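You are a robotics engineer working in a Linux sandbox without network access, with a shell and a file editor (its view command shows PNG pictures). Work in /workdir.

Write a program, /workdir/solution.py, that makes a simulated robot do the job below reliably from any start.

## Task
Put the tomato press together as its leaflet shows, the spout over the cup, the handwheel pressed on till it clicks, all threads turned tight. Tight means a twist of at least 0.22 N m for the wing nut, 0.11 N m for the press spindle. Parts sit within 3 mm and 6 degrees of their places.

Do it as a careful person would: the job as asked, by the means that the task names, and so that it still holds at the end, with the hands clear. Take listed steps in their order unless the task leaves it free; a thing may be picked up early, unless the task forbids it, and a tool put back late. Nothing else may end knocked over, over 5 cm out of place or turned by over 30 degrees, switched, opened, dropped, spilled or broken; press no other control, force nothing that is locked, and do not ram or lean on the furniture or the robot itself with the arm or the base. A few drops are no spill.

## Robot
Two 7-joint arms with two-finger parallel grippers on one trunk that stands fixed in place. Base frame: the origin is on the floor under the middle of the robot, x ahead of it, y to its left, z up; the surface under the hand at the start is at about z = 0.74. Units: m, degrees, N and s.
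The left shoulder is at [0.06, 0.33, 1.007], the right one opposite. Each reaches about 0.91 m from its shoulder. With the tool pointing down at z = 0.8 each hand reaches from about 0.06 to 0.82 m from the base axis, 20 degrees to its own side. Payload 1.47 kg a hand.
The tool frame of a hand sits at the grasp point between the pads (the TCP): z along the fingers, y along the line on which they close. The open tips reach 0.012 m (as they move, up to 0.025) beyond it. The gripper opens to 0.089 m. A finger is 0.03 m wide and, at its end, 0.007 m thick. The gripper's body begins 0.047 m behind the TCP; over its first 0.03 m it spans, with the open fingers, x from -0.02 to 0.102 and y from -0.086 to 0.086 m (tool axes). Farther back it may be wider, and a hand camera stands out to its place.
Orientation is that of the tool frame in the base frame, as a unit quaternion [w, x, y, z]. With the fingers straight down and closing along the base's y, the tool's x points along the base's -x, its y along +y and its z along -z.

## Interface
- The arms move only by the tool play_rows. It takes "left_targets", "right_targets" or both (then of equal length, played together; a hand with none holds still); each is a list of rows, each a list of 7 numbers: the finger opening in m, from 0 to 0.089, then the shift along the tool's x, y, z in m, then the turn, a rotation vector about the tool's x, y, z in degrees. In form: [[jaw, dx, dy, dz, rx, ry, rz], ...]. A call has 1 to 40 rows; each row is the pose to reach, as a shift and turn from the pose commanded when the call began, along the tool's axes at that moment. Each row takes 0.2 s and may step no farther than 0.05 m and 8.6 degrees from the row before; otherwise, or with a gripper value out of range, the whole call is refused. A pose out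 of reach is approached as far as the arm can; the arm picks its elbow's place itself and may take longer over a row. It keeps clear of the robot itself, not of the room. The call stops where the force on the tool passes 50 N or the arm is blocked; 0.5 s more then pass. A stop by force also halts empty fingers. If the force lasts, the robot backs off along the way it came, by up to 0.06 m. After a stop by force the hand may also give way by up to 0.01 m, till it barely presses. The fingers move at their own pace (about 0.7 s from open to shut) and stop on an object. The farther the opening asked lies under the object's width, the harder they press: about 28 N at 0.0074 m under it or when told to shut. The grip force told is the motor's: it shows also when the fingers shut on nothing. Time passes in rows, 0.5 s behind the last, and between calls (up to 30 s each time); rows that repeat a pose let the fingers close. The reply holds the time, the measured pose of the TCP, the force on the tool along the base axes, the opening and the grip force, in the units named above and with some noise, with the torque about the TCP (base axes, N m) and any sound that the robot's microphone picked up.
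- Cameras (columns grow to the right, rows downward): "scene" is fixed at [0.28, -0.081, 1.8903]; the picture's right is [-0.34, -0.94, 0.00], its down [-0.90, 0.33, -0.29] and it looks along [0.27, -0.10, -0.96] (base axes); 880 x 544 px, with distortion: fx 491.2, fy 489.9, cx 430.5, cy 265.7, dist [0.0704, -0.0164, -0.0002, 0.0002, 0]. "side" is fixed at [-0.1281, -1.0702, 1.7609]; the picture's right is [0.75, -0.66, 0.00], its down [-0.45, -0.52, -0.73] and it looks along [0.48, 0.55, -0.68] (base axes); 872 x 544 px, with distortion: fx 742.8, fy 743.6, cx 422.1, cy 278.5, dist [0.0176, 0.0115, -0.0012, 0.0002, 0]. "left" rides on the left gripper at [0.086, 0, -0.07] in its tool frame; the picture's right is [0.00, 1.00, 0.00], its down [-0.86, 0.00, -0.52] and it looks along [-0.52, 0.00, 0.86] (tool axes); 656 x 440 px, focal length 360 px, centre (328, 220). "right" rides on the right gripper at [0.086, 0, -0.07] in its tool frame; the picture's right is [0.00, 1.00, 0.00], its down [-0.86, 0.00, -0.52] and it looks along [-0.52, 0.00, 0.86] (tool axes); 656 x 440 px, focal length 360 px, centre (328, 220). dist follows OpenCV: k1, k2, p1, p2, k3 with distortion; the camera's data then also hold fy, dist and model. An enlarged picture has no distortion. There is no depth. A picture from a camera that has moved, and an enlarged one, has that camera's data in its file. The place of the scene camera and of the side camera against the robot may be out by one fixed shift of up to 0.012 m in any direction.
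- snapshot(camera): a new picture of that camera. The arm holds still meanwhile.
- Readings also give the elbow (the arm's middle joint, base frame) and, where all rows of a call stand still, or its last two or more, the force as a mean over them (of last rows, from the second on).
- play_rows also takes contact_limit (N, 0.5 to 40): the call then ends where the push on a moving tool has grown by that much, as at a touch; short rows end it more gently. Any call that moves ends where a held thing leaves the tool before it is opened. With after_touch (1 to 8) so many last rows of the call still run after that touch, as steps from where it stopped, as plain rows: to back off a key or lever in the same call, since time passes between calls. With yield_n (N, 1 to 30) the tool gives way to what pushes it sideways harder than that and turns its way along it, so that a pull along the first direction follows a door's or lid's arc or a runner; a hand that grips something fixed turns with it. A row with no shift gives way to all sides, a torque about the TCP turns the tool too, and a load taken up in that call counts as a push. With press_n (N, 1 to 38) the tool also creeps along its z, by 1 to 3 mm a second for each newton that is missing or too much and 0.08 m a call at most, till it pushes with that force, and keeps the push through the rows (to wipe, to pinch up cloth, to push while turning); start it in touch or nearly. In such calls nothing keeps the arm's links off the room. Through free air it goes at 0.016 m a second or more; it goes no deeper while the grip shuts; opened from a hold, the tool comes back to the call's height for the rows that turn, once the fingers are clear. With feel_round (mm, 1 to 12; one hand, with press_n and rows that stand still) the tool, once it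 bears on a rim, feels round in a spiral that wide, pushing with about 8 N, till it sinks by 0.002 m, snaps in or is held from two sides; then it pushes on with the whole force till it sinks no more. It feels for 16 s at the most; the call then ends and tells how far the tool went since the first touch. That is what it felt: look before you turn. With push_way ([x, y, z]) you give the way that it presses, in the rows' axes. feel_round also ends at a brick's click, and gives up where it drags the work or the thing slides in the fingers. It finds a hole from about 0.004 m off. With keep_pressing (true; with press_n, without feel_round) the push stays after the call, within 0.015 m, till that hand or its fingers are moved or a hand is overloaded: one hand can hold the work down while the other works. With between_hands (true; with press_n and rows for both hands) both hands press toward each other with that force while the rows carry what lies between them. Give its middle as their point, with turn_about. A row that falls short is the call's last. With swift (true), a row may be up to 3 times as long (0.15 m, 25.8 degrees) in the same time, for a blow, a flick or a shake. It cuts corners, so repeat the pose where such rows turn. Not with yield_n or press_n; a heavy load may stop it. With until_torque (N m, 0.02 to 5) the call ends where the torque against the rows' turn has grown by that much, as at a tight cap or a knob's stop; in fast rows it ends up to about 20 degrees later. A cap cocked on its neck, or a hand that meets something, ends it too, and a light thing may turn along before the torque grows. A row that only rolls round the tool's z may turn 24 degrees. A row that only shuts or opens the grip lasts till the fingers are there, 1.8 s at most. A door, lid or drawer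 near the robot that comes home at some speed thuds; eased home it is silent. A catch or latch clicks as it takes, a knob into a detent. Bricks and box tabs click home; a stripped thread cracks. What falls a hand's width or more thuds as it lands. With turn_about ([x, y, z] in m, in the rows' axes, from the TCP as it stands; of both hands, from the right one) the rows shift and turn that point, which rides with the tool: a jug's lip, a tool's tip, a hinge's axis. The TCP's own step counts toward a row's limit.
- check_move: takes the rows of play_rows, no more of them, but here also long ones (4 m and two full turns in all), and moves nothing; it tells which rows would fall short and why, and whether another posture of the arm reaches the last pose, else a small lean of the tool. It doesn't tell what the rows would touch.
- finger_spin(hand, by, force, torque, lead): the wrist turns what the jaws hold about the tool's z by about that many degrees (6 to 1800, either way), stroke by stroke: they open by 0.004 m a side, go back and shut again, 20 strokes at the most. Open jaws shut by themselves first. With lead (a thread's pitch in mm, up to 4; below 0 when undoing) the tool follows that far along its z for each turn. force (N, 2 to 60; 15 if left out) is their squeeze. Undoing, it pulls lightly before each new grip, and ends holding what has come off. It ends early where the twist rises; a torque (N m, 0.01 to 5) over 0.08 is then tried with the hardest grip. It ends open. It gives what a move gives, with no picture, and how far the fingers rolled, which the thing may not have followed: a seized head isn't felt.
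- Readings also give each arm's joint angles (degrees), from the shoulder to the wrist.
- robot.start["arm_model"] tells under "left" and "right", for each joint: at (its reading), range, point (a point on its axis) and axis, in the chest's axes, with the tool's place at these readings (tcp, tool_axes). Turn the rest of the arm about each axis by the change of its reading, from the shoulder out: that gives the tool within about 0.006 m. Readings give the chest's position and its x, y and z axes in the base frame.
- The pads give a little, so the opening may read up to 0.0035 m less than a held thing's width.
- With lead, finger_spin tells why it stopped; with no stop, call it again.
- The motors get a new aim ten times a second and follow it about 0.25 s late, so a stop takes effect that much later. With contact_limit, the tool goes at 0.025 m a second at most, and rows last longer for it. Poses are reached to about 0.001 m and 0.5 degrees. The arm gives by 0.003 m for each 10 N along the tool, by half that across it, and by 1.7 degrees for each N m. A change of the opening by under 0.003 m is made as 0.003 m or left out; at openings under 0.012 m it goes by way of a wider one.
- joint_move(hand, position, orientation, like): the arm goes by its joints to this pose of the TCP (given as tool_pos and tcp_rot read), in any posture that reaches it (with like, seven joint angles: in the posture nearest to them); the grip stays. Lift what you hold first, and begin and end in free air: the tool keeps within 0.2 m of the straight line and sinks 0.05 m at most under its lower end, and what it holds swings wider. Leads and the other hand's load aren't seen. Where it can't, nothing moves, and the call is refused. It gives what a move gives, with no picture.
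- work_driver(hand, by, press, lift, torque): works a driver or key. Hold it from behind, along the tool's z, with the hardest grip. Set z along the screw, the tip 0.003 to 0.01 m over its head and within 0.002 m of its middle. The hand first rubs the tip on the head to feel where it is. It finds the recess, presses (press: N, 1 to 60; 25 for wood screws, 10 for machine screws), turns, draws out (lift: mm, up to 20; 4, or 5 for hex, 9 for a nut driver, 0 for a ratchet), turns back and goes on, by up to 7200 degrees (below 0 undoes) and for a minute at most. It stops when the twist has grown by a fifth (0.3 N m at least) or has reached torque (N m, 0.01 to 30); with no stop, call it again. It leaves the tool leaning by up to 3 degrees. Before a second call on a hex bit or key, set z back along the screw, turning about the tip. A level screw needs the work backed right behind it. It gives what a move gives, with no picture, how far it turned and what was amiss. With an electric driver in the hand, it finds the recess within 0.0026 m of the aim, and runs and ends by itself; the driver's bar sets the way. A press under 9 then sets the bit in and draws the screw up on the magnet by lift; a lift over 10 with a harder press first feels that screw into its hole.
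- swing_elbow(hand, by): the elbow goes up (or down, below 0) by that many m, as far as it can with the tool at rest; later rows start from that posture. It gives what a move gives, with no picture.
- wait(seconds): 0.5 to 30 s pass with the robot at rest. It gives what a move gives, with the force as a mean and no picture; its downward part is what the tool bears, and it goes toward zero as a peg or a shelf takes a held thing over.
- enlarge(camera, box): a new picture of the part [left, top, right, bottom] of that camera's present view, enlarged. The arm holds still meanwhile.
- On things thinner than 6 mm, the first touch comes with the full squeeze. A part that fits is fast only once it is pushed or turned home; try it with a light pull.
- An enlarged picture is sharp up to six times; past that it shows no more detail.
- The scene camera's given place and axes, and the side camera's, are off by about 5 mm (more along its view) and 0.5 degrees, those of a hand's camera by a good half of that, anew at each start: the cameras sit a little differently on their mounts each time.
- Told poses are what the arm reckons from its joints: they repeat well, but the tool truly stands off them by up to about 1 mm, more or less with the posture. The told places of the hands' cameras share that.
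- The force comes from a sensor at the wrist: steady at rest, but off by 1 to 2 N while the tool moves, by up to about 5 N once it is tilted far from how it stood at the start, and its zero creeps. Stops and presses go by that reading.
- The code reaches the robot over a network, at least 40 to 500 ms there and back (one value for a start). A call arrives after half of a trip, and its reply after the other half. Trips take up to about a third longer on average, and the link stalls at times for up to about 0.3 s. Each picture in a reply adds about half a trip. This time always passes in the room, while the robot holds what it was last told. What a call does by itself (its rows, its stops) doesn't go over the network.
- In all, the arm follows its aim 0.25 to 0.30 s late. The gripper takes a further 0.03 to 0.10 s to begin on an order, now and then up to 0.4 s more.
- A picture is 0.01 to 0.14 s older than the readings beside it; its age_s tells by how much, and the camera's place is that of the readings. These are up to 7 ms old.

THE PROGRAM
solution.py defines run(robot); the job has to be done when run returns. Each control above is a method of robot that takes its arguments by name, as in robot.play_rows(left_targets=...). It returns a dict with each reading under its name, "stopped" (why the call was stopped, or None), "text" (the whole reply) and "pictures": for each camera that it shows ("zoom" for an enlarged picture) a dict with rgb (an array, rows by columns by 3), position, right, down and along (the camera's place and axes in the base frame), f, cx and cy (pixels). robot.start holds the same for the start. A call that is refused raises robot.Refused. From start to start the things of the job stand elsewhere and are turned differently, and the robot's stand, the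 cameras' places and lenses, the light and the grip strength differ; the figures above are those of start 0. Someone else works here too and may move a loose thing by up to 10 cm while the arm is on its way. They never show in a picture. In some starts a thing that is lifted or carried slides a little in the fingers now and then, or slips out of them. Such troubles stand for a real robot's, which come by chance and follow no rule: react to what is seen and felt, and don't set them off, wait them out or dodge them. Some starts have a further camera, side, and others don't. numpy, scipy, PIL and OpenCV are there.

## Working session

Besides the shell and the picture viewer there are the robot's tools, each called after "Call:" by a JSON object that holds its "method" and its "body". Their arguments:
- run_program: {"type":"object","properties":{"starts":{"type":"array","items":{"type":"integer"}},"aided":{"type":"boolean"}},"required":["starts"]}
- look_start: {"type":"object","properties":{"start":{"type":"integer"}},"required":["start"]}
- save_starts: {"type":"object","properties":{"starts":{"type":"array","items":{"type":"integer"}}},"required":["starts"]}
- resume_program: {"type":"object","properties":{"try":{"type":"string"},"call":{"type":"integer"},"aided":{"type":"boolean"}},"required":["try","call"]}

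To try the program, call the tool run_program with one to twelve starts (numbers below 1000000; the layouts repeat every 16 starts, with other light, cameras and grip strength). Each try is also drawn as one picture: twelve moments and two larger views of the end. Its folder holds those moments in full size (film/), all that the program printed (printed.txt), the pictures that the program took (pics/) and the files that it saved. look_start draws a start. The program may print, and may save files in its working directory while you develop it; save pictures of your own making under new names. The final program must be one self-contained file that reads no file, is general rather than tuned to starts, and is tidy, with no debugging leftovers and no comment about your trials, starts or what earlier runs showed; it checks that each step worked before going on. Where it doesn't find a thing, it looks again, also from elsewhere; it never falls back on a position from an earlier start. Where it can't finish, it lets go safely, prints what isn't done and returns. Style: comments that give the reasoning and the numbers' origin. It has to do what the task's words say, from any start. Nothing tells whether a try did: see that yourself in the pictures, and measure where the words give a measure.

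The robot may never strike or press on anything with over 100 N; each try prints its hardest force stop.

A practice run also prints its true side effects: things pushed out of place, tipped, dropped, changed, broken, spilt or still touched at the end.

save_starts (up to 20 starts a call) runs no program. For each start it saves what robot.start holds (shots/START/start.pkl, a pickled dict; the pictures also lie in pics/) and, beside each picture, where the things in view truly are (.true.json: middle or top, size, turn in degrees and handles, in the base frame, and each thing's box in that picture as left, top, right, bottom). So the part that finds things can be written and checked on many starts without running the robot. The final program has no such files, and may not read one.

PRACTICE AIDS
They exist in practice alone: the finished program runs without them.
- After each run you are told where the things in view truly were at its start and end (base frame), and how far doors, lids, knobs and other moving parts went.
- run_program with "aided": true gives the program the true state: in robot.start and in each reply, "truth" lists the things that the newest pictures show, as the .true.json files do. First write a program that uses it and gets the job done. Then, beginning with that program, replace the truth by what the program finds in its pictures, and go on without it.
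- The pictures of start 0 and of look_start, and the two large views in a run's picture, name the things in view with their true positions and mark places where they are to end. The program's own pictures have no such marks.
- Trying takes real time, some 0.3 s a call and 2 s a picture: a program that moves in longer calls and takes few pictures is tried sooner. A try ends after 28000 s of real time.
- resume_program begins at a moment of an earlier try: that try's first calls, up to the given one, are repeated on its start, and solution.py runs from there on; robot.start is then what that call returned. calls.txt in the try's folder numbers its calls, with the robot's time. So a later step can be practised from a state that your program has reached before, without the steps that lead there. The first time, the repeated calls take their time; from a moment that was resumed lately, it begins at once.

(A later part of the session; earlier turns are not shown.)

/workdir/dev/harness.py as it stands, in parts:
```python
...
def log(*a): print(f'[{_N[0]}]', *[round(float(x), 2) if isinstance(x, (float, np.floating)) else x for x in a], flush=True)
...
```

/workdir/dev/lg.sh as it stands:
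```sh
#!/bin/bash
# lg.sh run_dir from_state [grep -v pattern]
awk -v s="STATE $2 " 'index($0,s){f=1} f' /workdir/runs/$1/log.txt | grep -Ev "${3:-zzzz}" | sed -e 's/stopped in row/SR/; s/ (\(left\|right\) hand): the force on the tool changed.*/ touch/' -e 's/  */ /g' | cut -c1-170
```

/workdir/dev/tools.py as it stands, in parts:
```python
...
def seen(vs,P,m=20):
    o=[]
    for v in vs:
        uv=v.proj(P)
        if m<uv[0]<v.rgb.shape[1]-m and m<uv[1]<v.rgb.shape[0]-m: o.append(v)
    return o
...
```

Call:
{"method": "run_program", "body": {"starts": [81,83,91,94,95,82,92,87,88,90]}}

```text
start 81: the program ran to its end; ended at 2442 s after 1243 calls; force stops 0; side effects: none; picture: runs/030_start81/film.png
truly, at the start (base frame, m): juice cup middle [0.408, 0.094, 0.77], turned -50.0 degrees; seed sieve middle [0.513, 0.343, 0.75], turned -124.0 degrees; juice pan middle [0.669, 0.264, 0.751], turned -89.0 degrees; drain tray middle [0.709, 0.49, 0.749], turned 25.0 degrees; press basket middle [0.564, -0.186, 0.776], turned 10.0 degrees; pressing plate middle [0.697, -0.19, 0.781], turned -80.0 degrees; thrust pad middle [0.712, -0.423, 0.749], turned -118.0 degrees; spacer tube middle [0.662, -0.294, 0.814], turned -93.0 degrees; washer middle [0.592, -0.291, 0.772], turned -93.0 degrees; spacer tube middle [0.719, -0.298, 0.814], turned -93.0 degrees; washer middle [0.589, -0.345, 0.772], turned -93.0 degrees; crossbeam middle [0.759, 0.005, 0.748], turned 91.0 degrees; wing nut middle [0.444, -0.26, 0.751], turned 19.0 degrees; wing nut middle [0.912, -0.193, 0.751], turned -151.0 degrees; press spindle middle [0.583, -0.455, 0.753], turned -79.0 degrees; handwheel middle [0.814, -0.199, 0.754], turned -91.0 degrees
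truly, at the end (base frame, m): juice cup middle [0.563, 0.015, 0.782], turned -67.0 degrees; seed sieve middle [0.563, 0.015, 0.806], turned -155.0 degrees; juice pan middle [0.655, 0.017, 0.831], turned -88.0 degrees; drain tray middle [0.667, 0.017, 0.833], turned -25.0 degrees; press basket middle [0.667, 0.016, 0.864], turned 52.0 degrees; pressing plate middle [0.667, 0.016, 0.869], turned -55.0 degrees; thrust pad middle [0.666, 0.015, 0.913], turned -50.0 degrees; spacer tube middle [0.665, 0.112, 0.876], turned -46.0 degrees; washer middle [0.745, 0.084, 0.741], turned -125.0 degrees; spacer tube middle [0.67, -0.077, 0.876], turned -60.0 degrees; washer middle [0.671, -0.077, 0.945], turned -59.0 degrees; crossbeam middle [0.667, 0.017, 0.936], turned 91.0 degrees; wing nut middle [0.444, -0.26, 0.751], turned 19.0 degrees; wing nut middle [0.44, 0.016, 0.751], turned -180.0 degrees; press spindle middle [0.583, -0.455, 0.753], turned -79.0 degrees; handwheel middle [0.814, -0.199, 0.754], turned -91.0 degrees

start 83: the program ran to its end; ended at 1898 s after 1106 calls; force stops 0; side effects: none; picture: runs/030_start83/film.png
truly, at the start (base frame, m): juice cup middle [0.449, -0.041, 0.77], turned -151.0 degrees; seed sieve middle [0.472, 0.054, 0.75], turned -93.0 degrees; juice pan middle [0.713, 0.177, 0.751], turned -89.0 degrees; drain tray middle [0.651, 0.387, 0.749], turned -57.0 degrees; press basket middle [0.423, -0.273, 0.776], turned -168.0 degrees; pressing plate middle [0.778, -0.296, 0.781], turned -88.0 degrees; thrust pad middle [0.608, -0.351, 0.749], turned 37.0 degrees; spacer tube middle [0.628, -0.406, 0.814], turned -92.0 degrees; washer middle [0.558, -0.404, 0.772], turned -92.0 degrees; spacer tube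 middle [0.685, -0.407, 0.814], turned -92.0 degrees; washer middle [0.556, -0.458, 0.772], turned -92.0 degrees; crossbeam middle [0.791, -0.067, 0.748], turned -85.0 degrees; wing nut middle [0.665, -0.292, 0.751], turned 105.0 degrees; wing nut middle [0.653, -0.567, 0.751], turned -116.0 degrees; press spindle middle [0.786, -0.481, 0.753], turned -160.0 degrees; handwheel middle [0.86, -0.435, 0.754], turned 21.0 degrees
truly, at the end (base frame, m): juice cup middle [0.563, -0.085, 0.782], turned -149.0 degrees; seed sieve middle [0.563, -0.084, 0.806], turned -151.0 degrees; juice pan middle [0.657, -0.086, 0.831], turned -89.0 degrees; drain tray middle [0.669, -0.085, 0.833], turned -86.0 degrees; press basket middle [0.67, -0.085, 0.864], turned -160.0 degrees; pressing plate middle [0.67, -0.085, 0.869], turned -77.0 degrees; thrust pad middle [0.282, 0.333, 0.753], turned -68.0 degrees; spacer tube middle [0.628, -0.406, 0.814], turned -91.0 degrees; washer middle [0.558, -0.404, 0.772], turned -92.0 degrees; spacer tube middle [0.685, -0.407, 0.814], turned -91.0 degrees; washer middle [0.556, -0.458, 0.772], turned -92.0 degrees; crossbeam middle [0.791, -0.067, 0.748], turned -85.0 degrees; wing nut middle [0.665, -0.292, 0.751], turned 105.0 degrees; wing nut middle [0.653, -0.567, 0.751], turned -116.0 degrees; press spindle middle [0.786, -0.481, 0.753], turned -160.0 degrees; handwheel middle [0.86, -0.435, 0.754], turned 21.0 degrees

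start 91: the program ran to its end; ended at 2155 s after 1151 calls; force stops 0; side effects: none; picture: runs/030_start91/film.png
truly, at the start (base frame, m): juice cup middle [0.475, 0.159, 0.77], turned 162.0 degrees; seed sieve middle [0.52, 0.248, 0.75], turned -1.0 degrees; juice pan middle [0.702, 0.227, 0.751], turned -90.0 degrees; drain tray middle [0.477, 0.362, 0.749], turned -89.0 degrees; press basket middle [0.401, -0.123, 0.776], turned -112.0 degrees; pressing plate middle [0.845, -0.433, 0.781], turned -45.0 degrees; thrust pad middle [0.462, -0.33, 0.749], turned -109.0 degrees; spacer tube middle [0.625, -0.357, 0.814], turned -90.0 degrees; washer middle [0.555, -0.357, 0.772], turned -90.0 degrees; spacer tube middle [0.682, -0.357, 0.814], turned -90.0 degrees; washer middle [0.555, -0.411, 0.772], turned -90.0 degrees; crossbeam middle [0.802, -0.012, 0.748], turned -93.0 degrees; wing nut middle [0.534, -0.266, 0.751], turned 28.0 degrees; wing nut middle [0.726, -0.494, 0.751], turned -115.0 degrees; press spindle middle [0.604, -0.549, 0.753], turned -109.0 degrees; handwheel middle [0.914, -0.266, 0.754], turned 146.0 degrees
truly, at the end (base frame, m): juice cup middle [0.563, -0.036, 0.782], turned 144.0 degrees; seed sieve middle [0.563, -0.035, 0.806], turned -37.0 degrees; juice pan middle [0.657, -0.035, 0.831], turned -90.0 degrees; drain tray middle [0.669, -0.034, 0.833], turned -77.0 degrees; press basket middle [0.669, -0.035, 0.864], turned -117.0 degrees; pressing plate middle [0.669, -0.035, 0.869], turned -2.0 degrees; thrust pad middle [0.669, -0.035, 0.913], turned -69.0 degrees; spacer tube middle [0.67, 0.059, 0.876], turned -54.0 degrees; washer middle [0.669, 0.058, 0.945], turned -47.0 degrees; spacer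 tube middle [0.67, -0.129, 0.876], turned -87.0 degrees; washer middle [0.67, -0.129, 0.945], turned -56.0 degrees; crossbeam middle [0.669, -0.035, 0.936], turned -90.0 degrees; wing nut middle [0.67, 0.059, 0.957], turned -173.0 degrees; wing nut middle [0.67, -0.129, 0.957], turned -146.0 degrees; press spindle middle [0.669, -0.035, 0.957], turned -98.0 degrees; handwheel middle [0.669, -0.035, 0.992], turned 166.0 degrees

start 94: the program ran to its end; ended at 2465 s after 1077 calls; force stops 0; side effects: none; picture: runs/030_start94/film.png
truly, at the start (base frame, m): juice cup middle [0.425, 0.226, 0.77], turned -174.0 degrees; seed sieve middle [0.464, 0.104, 0.75], turned 114.0 degrees; juice pan middle [0.69, 0.499, 0.751], turned 64.0 degrees; drain tray middle [0.442, 0.378, 0.749], turned 167.0 degrees; press basket middle [0.574, -0.08, 0.776], turned -96.0 degrees; pressing plate middle [0.829, -0.099, 0.781], turned 176.0 degrees; thrust pad middle [0.482, -0.106, 0.749], turned 104.0 degrees; spacer tube middle [0.628, -0.184, 0.814], turned -86.0 degrees; washer middle [0.558, -0.189, 0.772], turned -86.0 degrees; spacer tube middle [0.685, -0.18, 0.814], turned -86.0 degrees; washer middle [0.562, -0.243, 0.772], turned -86.0 degrees; crossbeam middle [0.789, 0.173, 0.748], turned -88.0 degrees; wing nut middle [0.758, -0.343, 0.751], turned -169.0 degrees; wing nut middle [0.658, -0.32, 0.751], turned -98.0 degrees; press spindle middle [0.588, -0.375, 0.753], turned -98.0 degrees; handwheel middle [0.819, -0.226, 0.754], turned 158.0 degrees
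truly, at the end (base frame, m): juice cup middle [0.564, 0.116, 0.782], turned 175.0 degrees; seed sieve middle [0.565, 0.116, 0.806], turned 103.0 degrees; juice pan middle [0.658, 0.114, 0.831], turned -90.0 degrees; drain tray middle [0.67, 0.113, 0.833], turned -161.0 degrees; press basket middle [0.67, 0.114, 0.864], turned -71.0 degrees; pressing plate middle [0.671, 0.115, 0.869], turned -175.0 degrees; thrust pad middle [0.67, 0.115, 0.913], turned 111.0 degrees; spacer tube middle [0.669, 0.021, 0.876], turned -75.0 degrees; washer middle [0.671, 0.209, 0.945], turned -93.0 degrees; spacer tube middle [0.67, 0.21, 0.876], turned -59.0 degrees; washer middle [0.669, 0.021, 0.945], turned -60.0 degrees; crossbeam middle [0.669, 0.114, 0.936], turned -90.0 degrees; wing nut middle [0.67, 0.021, 0.957], turned -123.0 degrees; wing nut middle [0.67, 0.209, 0.957], turned -158.0 degrees; press spindle middle [0.669, 0.114, 0.957], turned 141.0 degrees; handwheel middle [0.669, 0.114, 0.992], turned 178.0 degrees

start 95: the program ran to its end; ended at 1255 s after 677 calls; force stops 0; side effects: none; picture: runs/030_start95/film.png
truly, at the start (base frame, m): juice cup middle [0.479, 0.06, 0.77], turned -95.0 degrees; seed sieve middle [0.449, 0.173, 0.75], turned 52.0 degrees; juice pan middle [0.693, 0.173, 0.751], turned -96.0 degrees; drain tray middle [0.616, 0.37, 0.749], turned -2.0 degrees; press basket middle [0.414, -0.163, 0.776], turned -166.0 degrees; pressing plate middle [0.631, -0.308, 0.781], turned -2.0 degrees; thrust pad middle [0.742, -0.459, 0.749], turned 67.0 degrees; spacer tube middle [0.625, -0.425, 0.814], turned -95.0 degrees; washer middle [0.555, -0.42, 0.772], turned -95.0 degrees; spacer tube middle [0.682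, -0.43, 0.814], turned -95.0 degrees; washer middle [0.55, -0.473, 0.772], turned -95.0 degrees; crossbeam middle [0.787, -0.117, 0.748], turned -99.0 degrees; wing nut middle [0.731, -0.352, 0.751], turned -11.0 degrees; wing nut middle [0.916, -0.26, 0.751], turned 7.0 degrees; press spindle middle [0.699, -0.576, 0.753], turned -39.0 degrees; handwheel middle [0.902, -0.367, 0.754], turned -16.0 degrees
truly, at the end (base frame, m): juice cup middle [0.565, -0.084, 0.782], turned -118.0 degrees; seed sieve middle [0.565, -0.085, 0.806], turned 59.0 degrees; juice pan middle [0.657, -0.085, 0.831], turned -90.0 degrees; drain tray middle [0.67, -0.085, 0.833], turned -83.0 degrees; press basket middle [0.67, -0.084, 0.864], turned -171.0 degrees; pressing plate middle [0.671, -0.083, 0.869], turned 5.0 degrees; thrust pad middle [0.671, -0.084, 0.913], turned 112.0 degrees; spacer tube middle [0.67, 0.01, 0.876], turned -61.0 degrees; washer middle [0.67, 0.009, 0.945], turned -53.0 degrees; spacer tube middle [0.671, -0.179, 0.876], turned -71.0 degrees; washer middle [0.671, -0.179, 0.945], turned -57.0 degrees; crossbeam middle [0.67, -0.085, 0.936], turned -90.0 degrees; wing nut middle [0.731, -0.352, 0.751], turned -11.0 degrees; wing nut middle [0.916, -0.26, 0.751], turned 7.0 degrees; press spindle middle [0.699, -0.576, 0.753], turned -39.0 degrees; handwheel middle [0.902, -0.367, 0.754], turned -16.0 degrees

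start 82: the program ran to its end; ended at 2063 s after 1026 calls; force stops 0; side effects: none; picture: runs/030_start82/film.png
truly, at the start (base frame, m): juice cup middle [0.384, -0.234, 0.77], turned -32.0 degrees; seed sieve middle [0.456, 0.059, 0.75], turned -142.0 degrees; juice pan middle [0.609, 0.039, 0.751], turned -86.0 degrees; drain tray middle [0.477, 0.261, 0.749], turned 94.0 degrees; press basket middle [0.526, -0.433, 0.776], turned -90.0 degrees; pressing plate middle [0.643, -0.436, 0.781], turned -89.0 degrees; thrust pad middle [0.407, -0.506, 0.749], turned 10.0 degrees; spacer tube middle [0.608, -0.558, 0.814], turned -80.0 degrees; washer middle [0.539, -0.57, 0.772], turned -80.0 degrees; spacer tube middle [0.664, -0.549, 0.814], turned -80.0 degrees; washer middle [0.548, -0.624, 0.772], turned -80.0 degrees; crossbeam middle [0.744, -0.281, 0.748], turned -94.0 degrees; wing nut middle [0.769, -0.457, 0.751], turned 72.0 degrees; wing nut middle [0.415, -0.597, 0.751], turned 177.0 degrees; press spindle middle [0.362, -0.334, 0.753], turned 104.0 degrees; handwheel middle [0.905, -0.504, 0.754], turned 138.0 degrees
truly, at the end (base frame, m): juice cup middle [0.515, -0.235, 0.782], turned -36.0 degrees; seed sieve middle [0.515, -0.235, 0.806], turned -134.0 degrees; juice pan middle [0.608, -0.236, 0.831], turned -90.0 degrees; drain tray middle [0.621, -0.235, 0.833], turned 101.0 degrees; press basket middle [0.621, -0.235, 0.864], turned -57.0 degrees; pressing plate middle [0.621, -0.235, 0.869], turned -64.0 degrees; thrust pad middle [0.622, -0.234, 0.913], turned 90.0 degrees; spacer tube middle [0.62, -0.329, 0.876], turned -68.0 degrees; washer middle [0.619, -0.141, 0.945], turned -58.0 degrees; spacer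 tube middle [0.62, -0.141, 0.876], turned -45.0 degrees; washer middle [0.621, -0.329, 0.945], turned -74.0 degrees; crossbeam middle [0.62, -0.235, 0.936], turned 90.0 degrees; wing nut middle [0.62, -0.141, 0.957], turned 51.0 degrees; wing nut middle [0.62, -0.329, 0.957], turned -147.0 degrees; press spindle middle [0.62, -0.235, 0.957], turned -38.0 degrees; handwheel middle [0.62, -0.235, 0.992], turned 172.0 degrees

start 92: the program ran to its end; ended at 2349 s after 1081 calls; force stops 0; side effects: none; picture: runs/030_start92/film.png
truly, at the start (base frame, m): juice cup middle [0.448, 0.254, 0.77], turned -74.0 degrees; seed sieve middle [0.493, 0.364, 0.75], turned -4.0 degrees; juice pan middle [0.71, 0.369, 0.751], turned -89.0 degrees; drain tray middle [0.524, 0.546, 0.749], turned -16.0 degrees; press basket middle [0.57, -0.085, 0.776], turned -90.0 degrees; pressing plate middle [0.707, -0.083, 0.781], turned -85.0 degrees; thrust pad middle [0.572, -0.294, 0.751], turned -58.0 degrees; spacer tube middle [0.622, -0.219, 0.814], turned -113.0 degrees; washer middle [0.557, -0.192, 0.772], turned -113.0 degrees; spacer tube middle [0.674, -0.242, 0.814], turned -113.0 degrees; washer middle [0.536, -0.241, 0.772], turned -113.0 degrees; crossbeam middle [0.794, 0.055, 0.748], turned -90.0 degrees; wing nut middle [0.758, -0.227, 0.751], turned 151.0 degrees; wing nut middle [0.794, -0.302, 0.751], turned 145.0 degrees; press spindle middle [0.475, -0.009, 0.753], turned 37.0 degrees; handwheel middle [0.86, -0.182, 0.754], turned -169.0 degrees
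truly, at the end (base frame, m): juice cup middle [0.563, 0.115, 0.782], turned -88.0 degrees; seed sieve middle [0.564, 0.115, 0.806], turned -55.0 degrees; juice pan middle [0.658, 0.117, 0.831], turned -90.0 degrees; drain tray middle [0.671, 0.116, 0.833], turned -70.0 degrees; press basket middle [0.67, 0.115, 0.864], turned -75.0 degrees; pressing plate middle [0.67, 0.116, 0.869], turned -72.0 degrees; thrust pad middle [0.67, 0.115, 0.913], turned 58.0 degrees; spacer tube middle [0.669, 0.21, 0.876], turned -86.0 degrees; washer middle [0.669, 0.209, 0.945], turned -104.0 degrees; spacer tube middle [0.671, 0.022, 0.876], turned -91.0 degrees; washer middle [0.67, 0.022, 0.945], turned -78.0 degrees; crossbeam middle [0.669, 0.115, 0.936], turned -90.0 degrees; wing nut middle [0.669, 0.21, 0.957], turned -159.0 degrees; wing nut middle [0.67, 0.022, 0.957], turned -142.0 degrees; press spindle middle [0.669, 0.115, 0.957], turned -62.0 degrees; handwheel middle [0.669, 0.115, 0.992], turned -147.0 degrees

start 87: the program ran to its end; ended at 1533 s after 820 calls; force stops 0; side effects: none; picture: runs/030_start87/film.png
truly, at the start (base frame, m): juice cup middle [0.51, 0.262, 0.77], turned -22.0 degrees; seed sieve middle [0.731, 0.445, 0.75], turned 144.0 degrees; juice pan middle [0.733, 0.267, 0.751], turned -86.0 degrees; drain tray middle [0.486, 0.47, 0.749], turned -180.0 degrees; press basket middle [0.568, -0.186, 0.776], turned -97.0 degrees; pressing plate middle [0.766, -0.182, 0.781], turned -98.0 degrees; thrust pad middle [0.724, -0.454, 0.749], turned -57.0 degrees; spacer tube middle [0.648, -0.306, 0.814], turned -83.0 degrees; washer middle [0.578, -0.314, 0.772], turned -83.0 degrees; spacer tube middle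 [0.704, -0.299, 0.814], turned -83.0 degrees; washer middle [0.584, -0.367, 0.772], turned -83.0 degrees; crossbeam middle [0.809, 0.02, 0.748], turned -90.0 degrees; wing nut middle [0.663, -0.181, 0.751], turned -52.0 degrees; wing nut middle [0.62, -0.458, 0.751], turned -92.0 degrees; press spindle middle [0.433, -0.308, 0.753], turned 179.0 degrees; handwheel middle [0.871, -0.336, 0.754], turned 166.0 degrees
truly, at the end (base frame, m): juice cup middle [0.564, 0.016, 0.782], turned -36.0 degrees; seed sieve middle [0.565, 0.016, 0.806], turned 84.0 degrees; juice pan middle [0.658, 0.016, 0.831], turned -90.0 degrees; drain tray middle [0.67, 0.016, 0.833], turned 122.0 degrees; press basket middle [0.67, 0.015, 0.864], turned -61.0 degrees; pressing plate middle [0.67, 0.015, 0.869], turned -80.0 degrees; thrust pad middle [0.669, 0.016, 0.913], turned -67.0 degrees; spacer tube middle [0.67, -0.079, 0.876], turned -68.0 degrees; washer middle [0.67, 0.109, 0.945], turned -49.0 degrees; spacer tube middle [0.67, 0.109, 0.876], turned -60.0 degrees; washer middle [0.67, -0.078, 0.945], turned -56.0 degrees; crossbeam middle [0.67, 0.016, 0.936], turned -90.0 degrees; wing nut middle [0.67, 0.109, 0.957], turned -135.0 degrees; wing nut middle [0.33, -0.056, 0.751], turned 32.0 degrees; press spindle middle [0.433, -0.308, 0.753], turned 179.0 degrees; handwheel middle [0.871, -0.336, 0.754], turned 166.0 degrees

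start 88: the program ran to its end; ended at 2003 s after 1061 calls; force stops 0; side effects: none; picture: runs/030_start88/film.png
truly, at the start (base frame, m): juice cup middle [0.367, -0.228, 0.77], turned 40.0 degrees; seed sieve middle [0.445, -0.027, 0.75], turned -160.0 degrees; juice pan middle [0.653, 0.027, 0.751], turned -90.0 degrees; drain tray middle [0.494, 0.229, 0.749], turned 131.0 degrees; press basket middle [0.4, -0.414, 0.776], turned 94.0 degrees; pressing plate middle [0.706, -0.481, 0.781], turned -92.0 degrees; thrust pad middle [0.617, -0.705, 0.749], turned 57.0 degrees; spacer tube middle [0.55, -0.573, 0.814], turned -90.0 degrees; washer middle [0.48, -0.573, 0.772], turned -90.0 degrees; spacer tube middle [0.607, -0.573, 0.814], turned -90.0 degrees; washer middle [0.48, -0.627, 0.772], turned -90.0 degrees; crossbeam middle [0.74, -0.211, 0.748], turned -80.0 degrees; wing nut middle [0.684, -0.612, 0.751], turned -124.0 degrees; wing nut middle [0.379, -0.672, 0.751], turned -89.0 degrees; press spindle middle [0.784, -0.613, 0.753], turned -11.0 degrees; handwheel middle [0.9, -0.461, 0.754], turned -134.0 degrees
truly, at the end (base frame, m): juice cup middle [0.514, -0.235, 0.782], turned 32.0 degrees; seed sieve middle [0.514, -0.235, 0.806], turned -144.0 degrees; juice pan middle [0.608, -0.236, 0.831], turned -90.0 degrees; drain tray middle [0.621, -0.236, 0.833], turned 109.0 degrees; press basket middle [0.62, -0.235, 0.864], turned 128.0 degrees; pressing plate middle [0.62, -0.235, 0.869], turned -67.0 degrees; thrust pad middle [0.621, -0.235, 0.913], turned 131.0 degrees; spacer tube middle [0.619, -0.33, 0.876], turned -71.0 degrees; washer middle [0.621, -0.141, 0.945], turned -58.0 degrees; spacer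 tube middle [0.62, -0.142, 0.876], turned -45.0 degrees; washer middle [0.619, -0.33, 0.945], turned -67.0 degrees; crossbeam middle [0.62, -0.235, 0.936], turned -90.0 degrees; wing nut middle [0.62, -0.141, 0.957], turned -130.0 degrees; wing nut middle [0.62, -0.329, 0.957], turned 37.0 degrees; press spindle middle [0.62, -0.235, 0.957], turned -50.0 degrees; handwheel middle [0.62, -0.235, 0.992], turned -116.0 degrees

start 90: the program ran to its end; ended at 1829 s after 1023 calls; force stops 0; side effects: none; picture: runs/030_start90/film.png
truly, at the start (base frame, m): juice cup middle [0.428, -0.014, 0.77], turned 171.0 degrees; seed sieve middle [0.561, 0.151, 0.75], turned 5.0 degrees; juice pan middle [0.706, 0.213, 0.751], turned -92.0 degrees; drain tray middle [0.51, 0.319, 0.749], turned -51.0 degrees; press basket middle [0.496, -0.24, 0.776], turned -83.0 degrees; pressing plate middle [0.891, -0.384, 0.781], turned -64.0 degrees; thrust pad middle [0.457, -0.14, 0.749], turned 21.0 degrees; spacer tube middle [0.583, -0.378, 0.814], turned -101.0 degrees; washer middle [0.515, -0.365, 0.772], turned -101.0 degrees; spacer tube middle [0.639, -0.389, 0.814], turned -101.0 degrees; washer middle [0.505, -0.418, 0.772], turned -101.0 degrees; crossbeam middle [0.779, -0.043, 0.748], turned -91.0 degrees; wing nut middle [0.725, -0.379, 0.751], turned 34.0 degrees; wing nut middle [0.73, -0.242, 0.751], turned 165.0 degrees; press spindle middle [0.613, -0.268, 0.753], turned 61.0 degrees; handwheel middle [0.912, -0.24, 0.754], turned -123.0 degrees
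truly, at the end (base frame, m): juice cup middle [0.565, -0.034, 0.782], turned 157.0 degrees; seed sieve middle [0.565, -0.034, 0.806], turned 8.0 degrees; juice pan middle [0.656, -0.035, 0.831], turned -90.0 degrees; drain tray middle [0.668, -0.034, 0.833], turned -120.0 degrees; press basket middle [0.669, -0.033, 0.864], turned -74.0 degrees; pressing plate middle [0.67, -0.033, 0.869], turned -31.0 degrees; thrust pad middle [0.67, -0.033, 0.913], turned 69.0 degrees; spacer tube middle [0.669, 0.06, 0.876], turned -59.0 degrees; washer middle [0.669, 0.06, 0.945], turned -58.0 degrees; spacer tube middle [0.67, -0.128, 0.876], turned -78.0 degrees; washer middle [0.67, -0.128, 0.945], turned -74.0 degrees; crossbeam middle [0.669, -0.034, 0.936], turned -90.0 degrees; wing nut middle [0.67, -0.128, 0.957], turned 54.0 degrees; wing nut middle [0.67, 0.06, 0.957], turned -145.0 degrees; press spindle middle [0.669, -0.034, 0.957], turned -134.0 degrees; handwheel middle [0.669, -0.034, 0.992], turned -104.0 degrees
```

```bash
cd /workdir
cat > dev/sum.sh <<'EOF'
#!/bin/bash
for d in /workdir/runs/$1_start*; do echo "== ${d##*_}"; grep -E 'TROUBLE|HEARD|Giving|END|EXC|Error|left the tool|put together|DROP' $d/log.txt | sed 's/stopped in row/SR/; s/  */ /g' | cut -c1-130; awk '/held slide/{if ($4>2.5||$4<-2.5) printf "slide%s%s ", $1,$4} / rub /{r++} /unwind/{u++} /seen.*moved/{s=$0; sub(/.*by \[/,"",s); split(s,a," "); if (a[1]^2+a[2]^2>25) printf "moved%s%s(%.0f) ", $1,$3,sqrt(a[1]^2+a[2]^2)} /tight True/{printf "tight(%s) ", $5} END{print "rubs",r+0,"unwinds",u+0}' $d/log.txt; done
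EOF
dev/sum.sh 030
```

```text
== start81
[477] TROUBLE the fingers met something on their way to the crossbeam
[629] TROUBLE the washer stops 10 mm over its seat
[693] TROUBLE the washer stops 9 mm over its seat
[755] TROUBLE the washer stops 10 mm over its seat
[936] HEARD thud
[962] TROUBLE the thread of the wing nut does not take
[1029] TROUBLE the thread of the wing nut does not take
[1097] TROUBLE the thread of the wing nut does not take
[1164] TROUBLE the thread of the wing nut does not take
[1230] TROUBLE the thread of the wing nut does not take
Giving up: 5 tries have failed. Not done: wing nut, wing nut, spindle, handwheel.
[1243] END real 3725.54 cpu 103.11
rubs 42 unwinds 12
== start82
[1021] HEARD snap
The press is put together.
[1026] END real 3010.09 cpu 91.52
slide[256]2.6 moved[478]crossbeam(99) moved[516]crossbeam(12) tight(-26) tight(-29) tight(-3) rubs 2 unwinds 9
== start83
[160] SR 5 (left hand): the held thing left the tool; the commanded pose i of 15 at [-186. 124. 181.]
[160] TROUBLE the part slipped out of the left hand
[278] SR 7 (left hand): the held thing left the tool; the commanded pose i of 8 at [-18. 419. 62.]
[278] TROUBLE the part slipped out of the left hand
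[424] HEARD thud
[424] SR 8 (right hand): the held thing left the tool; the commanded pose of 22 at [ -61. -266. 274.]
[424] TROUBLE the part slipped out of the right hand
[608] TROUBLE the pad is nowhere to be seen
[773] TROUBLE the pad is nowhere to be seen
[938] TROUBLE the pad is nowhere to be seen
[1103] TROUBLE the pad is nowhere to be seen
Giving up: 5 tries have failed. Not done: pad, tube, tube, crossbeam, washer, washer, wing nut, wing nut, spindle, handwheel.
[1106] END real 2195.11 cpu 406.98
moved[176]sieve(45) rubs 2 unwinds 17
== start87
[744] HEARD thud
[744] SR 8 (right hand): the held thing left the tool; the commanded pose of 11 at [ 4. -127. 266.]
[744] TROUBLE the part slipped out of the right hand
[793] TROUBLE it found no way there; nothing moved
[798] TROUBLE it found no way there; nothing moved
[803] TROUBLE it found no way there; nothing moved
[808] TROUBLE it found no way there; nothing moved
Giving up: 5 tries have failed. Not done: wing nut, spindle, handwheel.
[812] HEARD thud
[815] END real 1959.07 cpu 92.48
tight(-25) rubs 1 unwinds 17
== start88
[650] HEARD thud
[650] SR 17 (right hand): the held thing left the tool; the commanded pose of 22 at [ 78. -126. 267.]
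[650] TROUBLE the part slipped out of the right hand
[1056] HEARD snap
The press is put together.
[1061] END real 2966.41 cpu 95.37
moved[250]tray(62) moved[666]wing(37) tight(-26) tight(-24) tight(0) rubs 4 unwinds 6
== start90
[1017] HEARD snap
The press is put together.
[1023] END real 2810.66 cpu 87.68
tight(-27) tight(-23) tight(1) rubs 0 unwinds 8
== start91
[639] SR 5 (right hand): the held thing left the tool; the commanded pose of 7 at [-141. -232. 51.]
[639] TROUBLE the part slipped out of the right hand
[671] HEARD thud
[671] SR 15 (right hand): the held thing left the tool; the commanded pose of 22 at [-52. -96. 284.]
[671] TROUBLE the part slipped out of the right hand
[1145] HEARD snap
The press is put together.
[1151] END real 3084.16 cpu 105.53
slide[246]5.1 moved[356]pad(52) slide[534]3.8 moved[687]wing(32) tight(-24) tight(-43) tight(-2) rubs 4 unwinds 10
== start92
[1075] HEARD snap
The press is put together.
[1081] END real 3316.47 cpu 97.72
tight(-26) tight(-48) tight(-3) rubs 1 unwinds 12
== start94
[1071] HEARD snap
The press is put together.
[1077] END real 3317.13 cpu 97.42
tight(-23) tight(-29) tight(-3) rubs 2 unwinds 13
== start95
[609] TROUBLE neither hand finds a way to take the wing nut
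[625] TROUBLE neither hand finds a way to take the wing nut
[641] TROUBLE neither hand finds a way to take the wing nut
[657] TROUBLE neither hand finds a way to take the wing nut
[673] TROUBLE neither hand finds a way to take the wing nut
Giving up: 5 tries have failed. Not done: wing nut, wing nut, spindle, handwheel.
[677] END real 1425.27 cpu 84.98
moved[110]cup(51) rubs 1 unwinds 8
```

```bash
cd /workdir; dev/lg.sh 030_start81 9 'travel|score|start |unwind' | head -150
```

```text
[457] STATE 9 call 457 t 596/880 cpu 67 real 1017 MB 312
[469] seen crossbeam share 0.72 moved by [ 0.7 -0.5 0.8] lean 2.0 foot [104.5 -29.2 0.2]
[469] plan crossbeam left cost 4.7 tilt 20/20 at [ 2. -91. 32.] goal [ 84. 230. 1.] lean 2
[473] low look share 0.90 shift [-0.2 -0.1 0. ]
[477] TROUBLE the fingers met something on their way to the crossbeam
[477] STATE t477 call 477 t 926/887 cpu 72 real 1062 MB 312
Trouble: the fingers met something on their way to the crossbeam.
[495] seen crossbeam share 0.75 moved by [ 0.1 0.1 -0.4] lean 1.7 foot [105.1 -62. -0.2]
[495] plan crossbeam left cost 6.1 tilt 50/50 at [ -0. -102. 29.] goal [ 85. 160. 1.] lean 2
[499] low look share 0.88 shift [-0.1 -0.3 0. ]
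[505] gripped 31.9 (want 32) miss [ 0.1 0. -0. ] force [-2.8 0.7 2.2]
[519] seen crossbeam share 0.82 moved by [ 0.1 1. -0.8] lean 0.0 foot [ 85.6 161.4 0. ]
[519] plan crossbeam left cost 1.2 tilt 10/10 at [-0. -3. 28.] goal [ 0. 0. 188.] lean 0
[523] low look share 0.88 shift [0.1 0.2 0. ]
[531] gripped 31.9 (want 32) miss [-0. 0. -0.2] force [-2.5 0.3 1.8]
[534] held slide 1.4 width 31.9 F [-0.9 -0.5 -3.5]
[537] held slide 1.2 width 31.9 F [-1. -0.1 -3.5]
[541] down -> [ 0.2 -0.3 26.6] entry 25.7 F [0. 0.3 2.3] SR 7 touch
[543] held slide 1.6 width 31.9 F [-1.7 0.4 -2. ]
[544] rub 1.0 -> [ 0.1 1.1 23.9] F [0.3 3. 0.5] aim [0.1 1.4] None
[545] down -> [ 0.1 1. 22.4] entry 25.7 F [0.8 0.8 0. ] SR 5 touch
[546] rub 1.0 -> [ 0.3 0.9 20.6] F [0.2 0.7 1. ] aim [0.2 1.5] None
[547] down -> [ 0.5 1.3 20.3] entry 25.7 F [ 0.4 -0.5 2.7] SR 6 touch
[548] rub 1.0 -> [-0.3 2.1 18.2] F [ 0.3 -0.5 0.4] aim [0.2 1.5] None
[549] down -> [ 0.1 1.8 16.2] entry 25.7 F [0.2 0.2 1. ] SR 6 touch
[550] rub 1.0 -> [-0. 1.6 16.2] F [0.7 0.1 7.4] aim [0.3 1.5] None
[551] down -> [ 0.2 1.7 16.2] entry 25.7 F [ 0.6 -0.3 3.6] SR 3 touch
[552] rub 1.0 -> [ 0.4 1.7 16.2] F [0.7 0.2 6.9] aim [0.4 1.5] None
[553] down -> [ 0.4 1.7 16.2] entry 25.7 F [ 0.7 -0.2 3.8] SR 5 touch
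[554] rub 1.6 -> [ 0.1 1.6 16.1] F [-2.3 2. 6.8] aim [-0.2 1.9] None
[555] down -> [ 0.2 1.6 16.1] entry 25.7 F [ 1.4 -0.2 3.4] SR 4 touch
[556] rub 1.6 -> [-0.1 1.5 15.9] F [ 0.8 -0.3 6.9] aim [-0.1 1.9] None
[557] down -> [-0. 1.5 15.9] entry 25.7 F [ 1.2 -0.3 3.9] SR 5 touch
[558] rub 2.4 -> [ 0.6 1.3 15.8] F [-1.6 -0.1 2.9] aim [0.4 1.3] SR 15 touch
[559] down -> [ 0.7 1.3 15.9] entry 25.7 F [ 0.7 -0.5 2.7] SR 6 touch
[560] rub 3.2 -> [-2.4 0.8 11.9] F [-6.2 -0.5 0.2] aim [-3.1 0.7] None
[561] down -> [-2.2 0.6 11.1] entry 25.7 F [-1.6 -1.6 1. ] SR 6 touch
[562] rub 1.0 -> [-1.7 0.7 10. ] F [-3.4 -1.6 3. ] aim [-2.1 0.5] None
[563] down -> [-2.2 1. 9. ] entry 25.7 F [-1.8 -2. 0.5] SR 5 touch
[564] rub 1.0 -> [-2.2 0.8 8.8] F [-6.2 0.1 3.5] aim [-3. 0.8] None
[565] down -> [-1.8 0.9 7.4] entry 25.7 F [-1.4 -0.6 1. ] SR 4 touch
[566] rub 1.0 -> [-1.9 1.2 7.2] F [ 2.7 -1.3 3.8] aim [-1.5 1.1] None
[567] down -> [-1.9 1.1 7.2] entry 25.7 F [ 0.6 -0.4 3.2] SR 5 touch
[568] rub 1.0 -> [-1.9 1. 7.2] F [-0.4 0. 7. ] aim [-1.6 1.1] None
[569] down -> [-1.9 1. 7.2] entry 25.7 F [ 0.9 -0.2 3.7] SR 3 touch
[570] rub 1.6 -> [-2. 0.2 7.1] F [-1.3 -2.3 7. ] aim [-2.2 -0.1] None
[571] down -> [-2. 0.2 7.1] entry 25.7 F [-0.5 -0.7 3.9] SR 4 touch
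[572] rub 1.6 -> [-2. -0. 7.1] F [-1.1 -0.1 6.9] aim [-2.3 -0.1] None
[573] down -> [-2. -0.1 7.1] entry 25.7 F [ 0.3 -0.2 3.8] SR 5 touch
[574] rub 2.4 -> [-2.1 -0.5 3.4] F [ 1.8 -0.8 -1. ] aim [-1.9 -0.6] None
[575] down -> [-2.1 -0.5 1.2] entry 25.7 F [-0.1 0.5 -0.2] SR 6 touch
[580] mounted crossbeam share 0.65 off [-2. 0.5 0. ] yaw 1.2
[580] STATE 10 call 580 t 1156/935 cpu 79 real 1587 MB 312
[593] seen washer share 0.96 moved by [-0.3 -0.9 0. ] lean 0.0 foot [ -76. -306.7 30.8]
[593] plan washer right cost 3.6 tilt 20/20 at [ 3. 0. 24.] goal [ 0. 94. 210.] lean 0
[597] low look share 0.98 shift [0.1 0.5 0. ]
[603] gripped 24.7 (want 25) miss [-0.8 0. 0.5] force [-0.8 -0.4 0.5]
[606] held slide 1.0 width 24.7 F [-0.3 -0.9 0.3]
[610] held slide 1.0 width 24.7 F [-0.2 -0.4 0.5]
[614] down -> [ 0.1 -0.8 9.8] entry 9.7 F [ 0. -0.2 0.6] SR 7 touch
[616] held slide -0.4 width 24.7 F [ 0. -0.7 1.5]
[617] rub 1.0 -> [-0.3 0.8 10.2] F [ 0.3 -1.3 2.1] aim [ 0. -0.2] None
[618] down -> [-0.6 0.7 10.2] entry 9.7 F [ 0.1 -0.8 1.4] SR 5 touch
[619] rub 1.0 -> [ 1.6 -1.7 10.1] F [ 0.7 -0.2 3. ] aim [ 0.1 -0.2] None
[620] down -> [ 0.1 -0.8 10.1] entry 9.7 F [ 0.7 -0.4 0.9] SR 5 touch
[621] rub 1.6 -> [-0.1 0.3 10. ] F [ 0.6 -0.1 3.1] aim [ 0.2 -0.2] None
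[622] down -> [-0.4 0.3 10. ] entry 9.7 F [ 0.3 -0.2 1.1] SR 5 touch
[623] rub 1.6 -> [ 1. -1. 10.2] F [ 0.5 -0.3 3.2] aim [ 0.3 -0.2] None
[624] down -> [-0.2 0.2 10. ] entry 9.7 F [ 0.1 -0.5 1.1] SR 5 touch
[625] rub 2.4 -> [ 0.1 -0.7 10.2] F [1.4 0.1 3.4] aim [ 0.4 -0.2] None
[626] down -> [-0.1 -0.3 10.2] entry 9.7 F [-0.4 -0.3 1.1] SR 5 touch
[627] rub 3.2 -> [ 1.2 -0. 10.1] F [ 0.7 -0.6 3.1] aim [ 0.5 -0.3] None
[628] down -> [-0.2 -0.1 10. ] entry 9.7 F [ 0. -0.1 0.8] SR 5 touch
[629] TROUBLE the washer stops 10 mm over its seat
[629] STATE t629 call 629 t 1163/1262 cpu 82 real 1826 MB 312
Trouble: the washer stops 10 mm over its seat.
[637] held slide 1.0 width 24.7 F [-0.5 -0.6 0.9]
[641] set down at -0.5
[655] seen washer share 0.95 moved by [-0.3 0.1 -0. ] lean 0.0 foot [ -76.3 -306.6 30.8]
[655] plan washer right cost 3.7 tilt 20/20 at [ 3. 0. 24.] goal [ 0. 94. 210.] lean 0
[659] low look share 0.98 shift [0.2 0.2 0. ]
[667] gripped 24.3 (want 25) miss [ 0.1 -0. -0.6] force [-0.4 -0.9 0.7]
[670] held slide 1.6 width 24.3 F [-0.7 -0.9 0.3]
[674] held slide 1.7 width 24.3 F [ 0. -0.4 0.1]
[678] down -> [-0.4 0. 8.9] entry 9.7 F [-0.3 -0.2 1.1] SR 8 touch
[680] held slide 1.6 width 24.3 F [-0.1 -0.8 0.5]
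[681] rub 1.0 -> [ 0.1 -0.7 9. ] F [ 0. -0.7 3.7] aim [ 0. -0.1] None
[682] down -> [ 0.1 -0.1 8.8] entry 9.7 F [ 0. -0.5 1.1] SR 4 touch
[683] rub 1.0 -> [0.1 0.8 8.9] F [ 0.4 -0.4 3.5] aim [ 0. -0.1] None
[684] down -> [-0.4 0.1 8.7] entry 9.7 F [0.1 0.1 1.1] SR 4 touch
[685] rub 1.6 -> [ 0.6 -0.9 8.8] F [1.2 0.1 3.7] aim [ 0.2 -0.1] None
[686] down -> [ 0.5 -0.3 8.8] entry 9.7 F [ 0.1 -0.3 1.2] SR 4 touch
[687] rub 1.6 -> [-0.3 -0.4 8.7] F [ 0.9 -0.2 3.1] aim [ 0.3 -0.2] None
[688] down -> [-0.2 0.4 8.7] entry 9.7 F [ 0.5 -0.1 1.6] SR 4 touch
[689] rub 2.4 -> [ 0.5 -0.1 8.8] F [-0.2 -0.4 3.6] aim [ 0.3 -0.2] None
[690] down -> [ 0.4 -0.2 8.8] entry 9.7 F [-0.5 0. 1.4] SR 4 touch
[691] rub 3.2 -> [ 0.6 -0.5 8.8] F [1.4 0. 3.4] aim [ 0.5 -0.2] None
[692] down -> [-0.1 -0.4 8.8] entry 9.7 F [ 0.6 -0.3 2. ] SR 4 touch
[693] TROUBLE the washer stops 9 mm over its seat
[693] STATE t693 call 693 t 1286/1386 cpu 85 real 2095 MB 312
Trouble: the washer stops 9 mm over its seat.
[701] held slide 0.4 width 24.3 F [-0.5 -0.8 0.4]
[705] set down at 0.1
[719] seen washer share 0.97 moved by [ 0.5 -0.8 0. ] lean 0.0 foot [ -75.9 -307.4 30.8]
[719] plan washer right cost 4.2 tilt 20/20 at [ 3. 0. 24.] goal [ 0. 94. 210.] lean 0
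[723] low look share 0.98 shift [0.2 0.5 0. ]
[729] gripped 23.9 (want 25) miss [ 0.2 -0. 0.1] force [-0.7 -0.5 0.5]
[732] held slide 1.8 width 23.9 F [-0.2 -0.8 0. ]
[736] held slide 1.9 width 23.9 F [-0.3 -0.8 0.3]
[740] down -> [ 0.3 -0.3 10.5] entry 9.7 F [-0.7 -0.3 0.9] SR 6 touch
[742] held slide 1.7 width 23.9 F [-0.5 -0.5 1.1]
[743] rub 1.0 -> [ 0.2 -0.4 10.5] F [ 0.3 -0.7 3.3] aim [ 0. -0.1] None
[744] down -> [-0.1 -0.3 10.5] entry 9.7 F [-0.2 0. 1.2] SR 4 touch
[745] rub 1.0 -> [-0.5 0.3 10.3] F [-0.5 -0.2 3.5] aim [-0. -0.1] None
[746] down -> [-0.5 0.3 10.4] entry 9.7 F [-0.5 -0.3 1.5] SR 4 touch
[747] rub 1.6 -> [ 1. -0.5 10.3] F [0. 0. 3.6] aim [-0. -0.1] None
[748] down -> [-0. -0.4 10.4] entry 9.7 F [-0.2 -0.5 0.7] SR 5 touch
[749] rub 1.6 -> [ 0.2 -0.2 10.3] F [ 0.7 -0.7 3.6] aim [ 0.1 -0.2] None
[750] down -> [-0.4 -0. 10.3] entry 9.7 F [-0.5 -0.3 1.1] SR 4 touch
[751] rub 2.4 -> [ 0.2 -0.1 10.4] F [ 0.3 -0.7 3.7] aim [ 0.1 -0.3] None
[752] down -> [-0.3 -0.3 10.3] entry 9.7 F [-0.3 -0.6 1.4] SR 3 touch
[753] rub 3.2 -> [ 1.6 -0.8 10.4] F [ 0.4 -0.7 3.5] aim [ 0.2 -0.4] None
[754] down -> [-0.1 -0.3 10.3] entry 9.7 F [-0.3 -0.6 1.7] SR 5 touch
[755] TROUBLE the washer stops 10 mm over its seat
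[755] STATE t755 call 755 t 1410/1505 cpu 87 real 2371 MB 312
Trouble: the washer stops 10 mm over its seat.
[763] held slide 1.7 width 23.9 F [-0.4 -0.8 0.3]
[765] set down at 0.3
[779] seen washer share 0.97 moved by [ 0.2 -1. -0. ] lean 0.0 foot [ -75.7 -308.4 30.8]
[779] plan washer left cost 4.8 tilt 30/30 at [-1. 0. 24.] goal [ 0. 94. 210.] lean 0
[787] low look share 0.99 shift [-0.1 0.2 0. ]
[795] gripped 24.7 (want 25) miss [ 0.4 -0. -0.8] force [-1. -0.3 0.7]
[798] held slide -0.1 width 24.7 F [-0.9 -0.3 0.5]
[802] held slide 0.0 width 24.7 F [-0.7 -0.3 0.2]
[806] down -> [-0.3 -0.6 10. ] entry 9.7 F [0.2 0.3 0.6] SR 7 touch
[808] held slide -0.3 width 24.7 F [-0.5 -0.5 0.6]
[809] rub 1.0 -> [ 1.1 0.2 10. ] F [ 0.6 -0.4 2.9] aim [ 0.1 -0. ] None
[810] down -> [-0.5 0.6 9.9] entry 9.7 F [ 0. -0.3 0.8] SR 5 touch
[811] rub 1.0 -> [ 0.1 -1.2 10. ] F [ 0.4 -0.2 2.9] aim [ 0.1 -0.1] None
[812] down -> [-0.3 0.1 9.9] entry 9.7 F [-0.3 -0.2 0.8] SR 5 touch
[813] rub 1.6 -> [ 0.7 -0.4 10.1] F [ 0.5 -0.5 3.1] aim [ 0.2 -0.1] None
[814] down -> [0.2 0. 9.9] entry 9.7 F [-0.2 0.5 1. ] SR 5 touch
[815] rub 1.6 -> [ 0.3 -0.3 9.9] F [ 1. -0.7 2.8] aim [ 0.3 -0.2] None
[816] down -> [-0.5 0.1 9.6] entry 9.7 F [-0.1 0.2 0.9] SR 5 touch
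[817] rub 2.4 -> [ 0.7 -0.2 9.2] F [ 1.2 -0.6 2.5] aim [ 0.5 -0.3] None
[818] down -> [ 0.3 -0. 9.1] entry 9.7 F [ 0.4 -0.2 1.2] SR 5 touch
[819] rub 3.2 -> [-0.1 -0.1 7.4] F [0.4 0.2 0.5] aim [ 0.5 -0.3] None
[820] down -> [ 1.2 -0.8 7.2] entry 9.7 F [0. 0.1 2.8] None
[825] mounted washer share 0.69 off [-0.3 -0.6 0. ] yaw 0.0
[825] STATE 11 call 825 t 1688/1554 cpu 89 real 2664 MB 312
```

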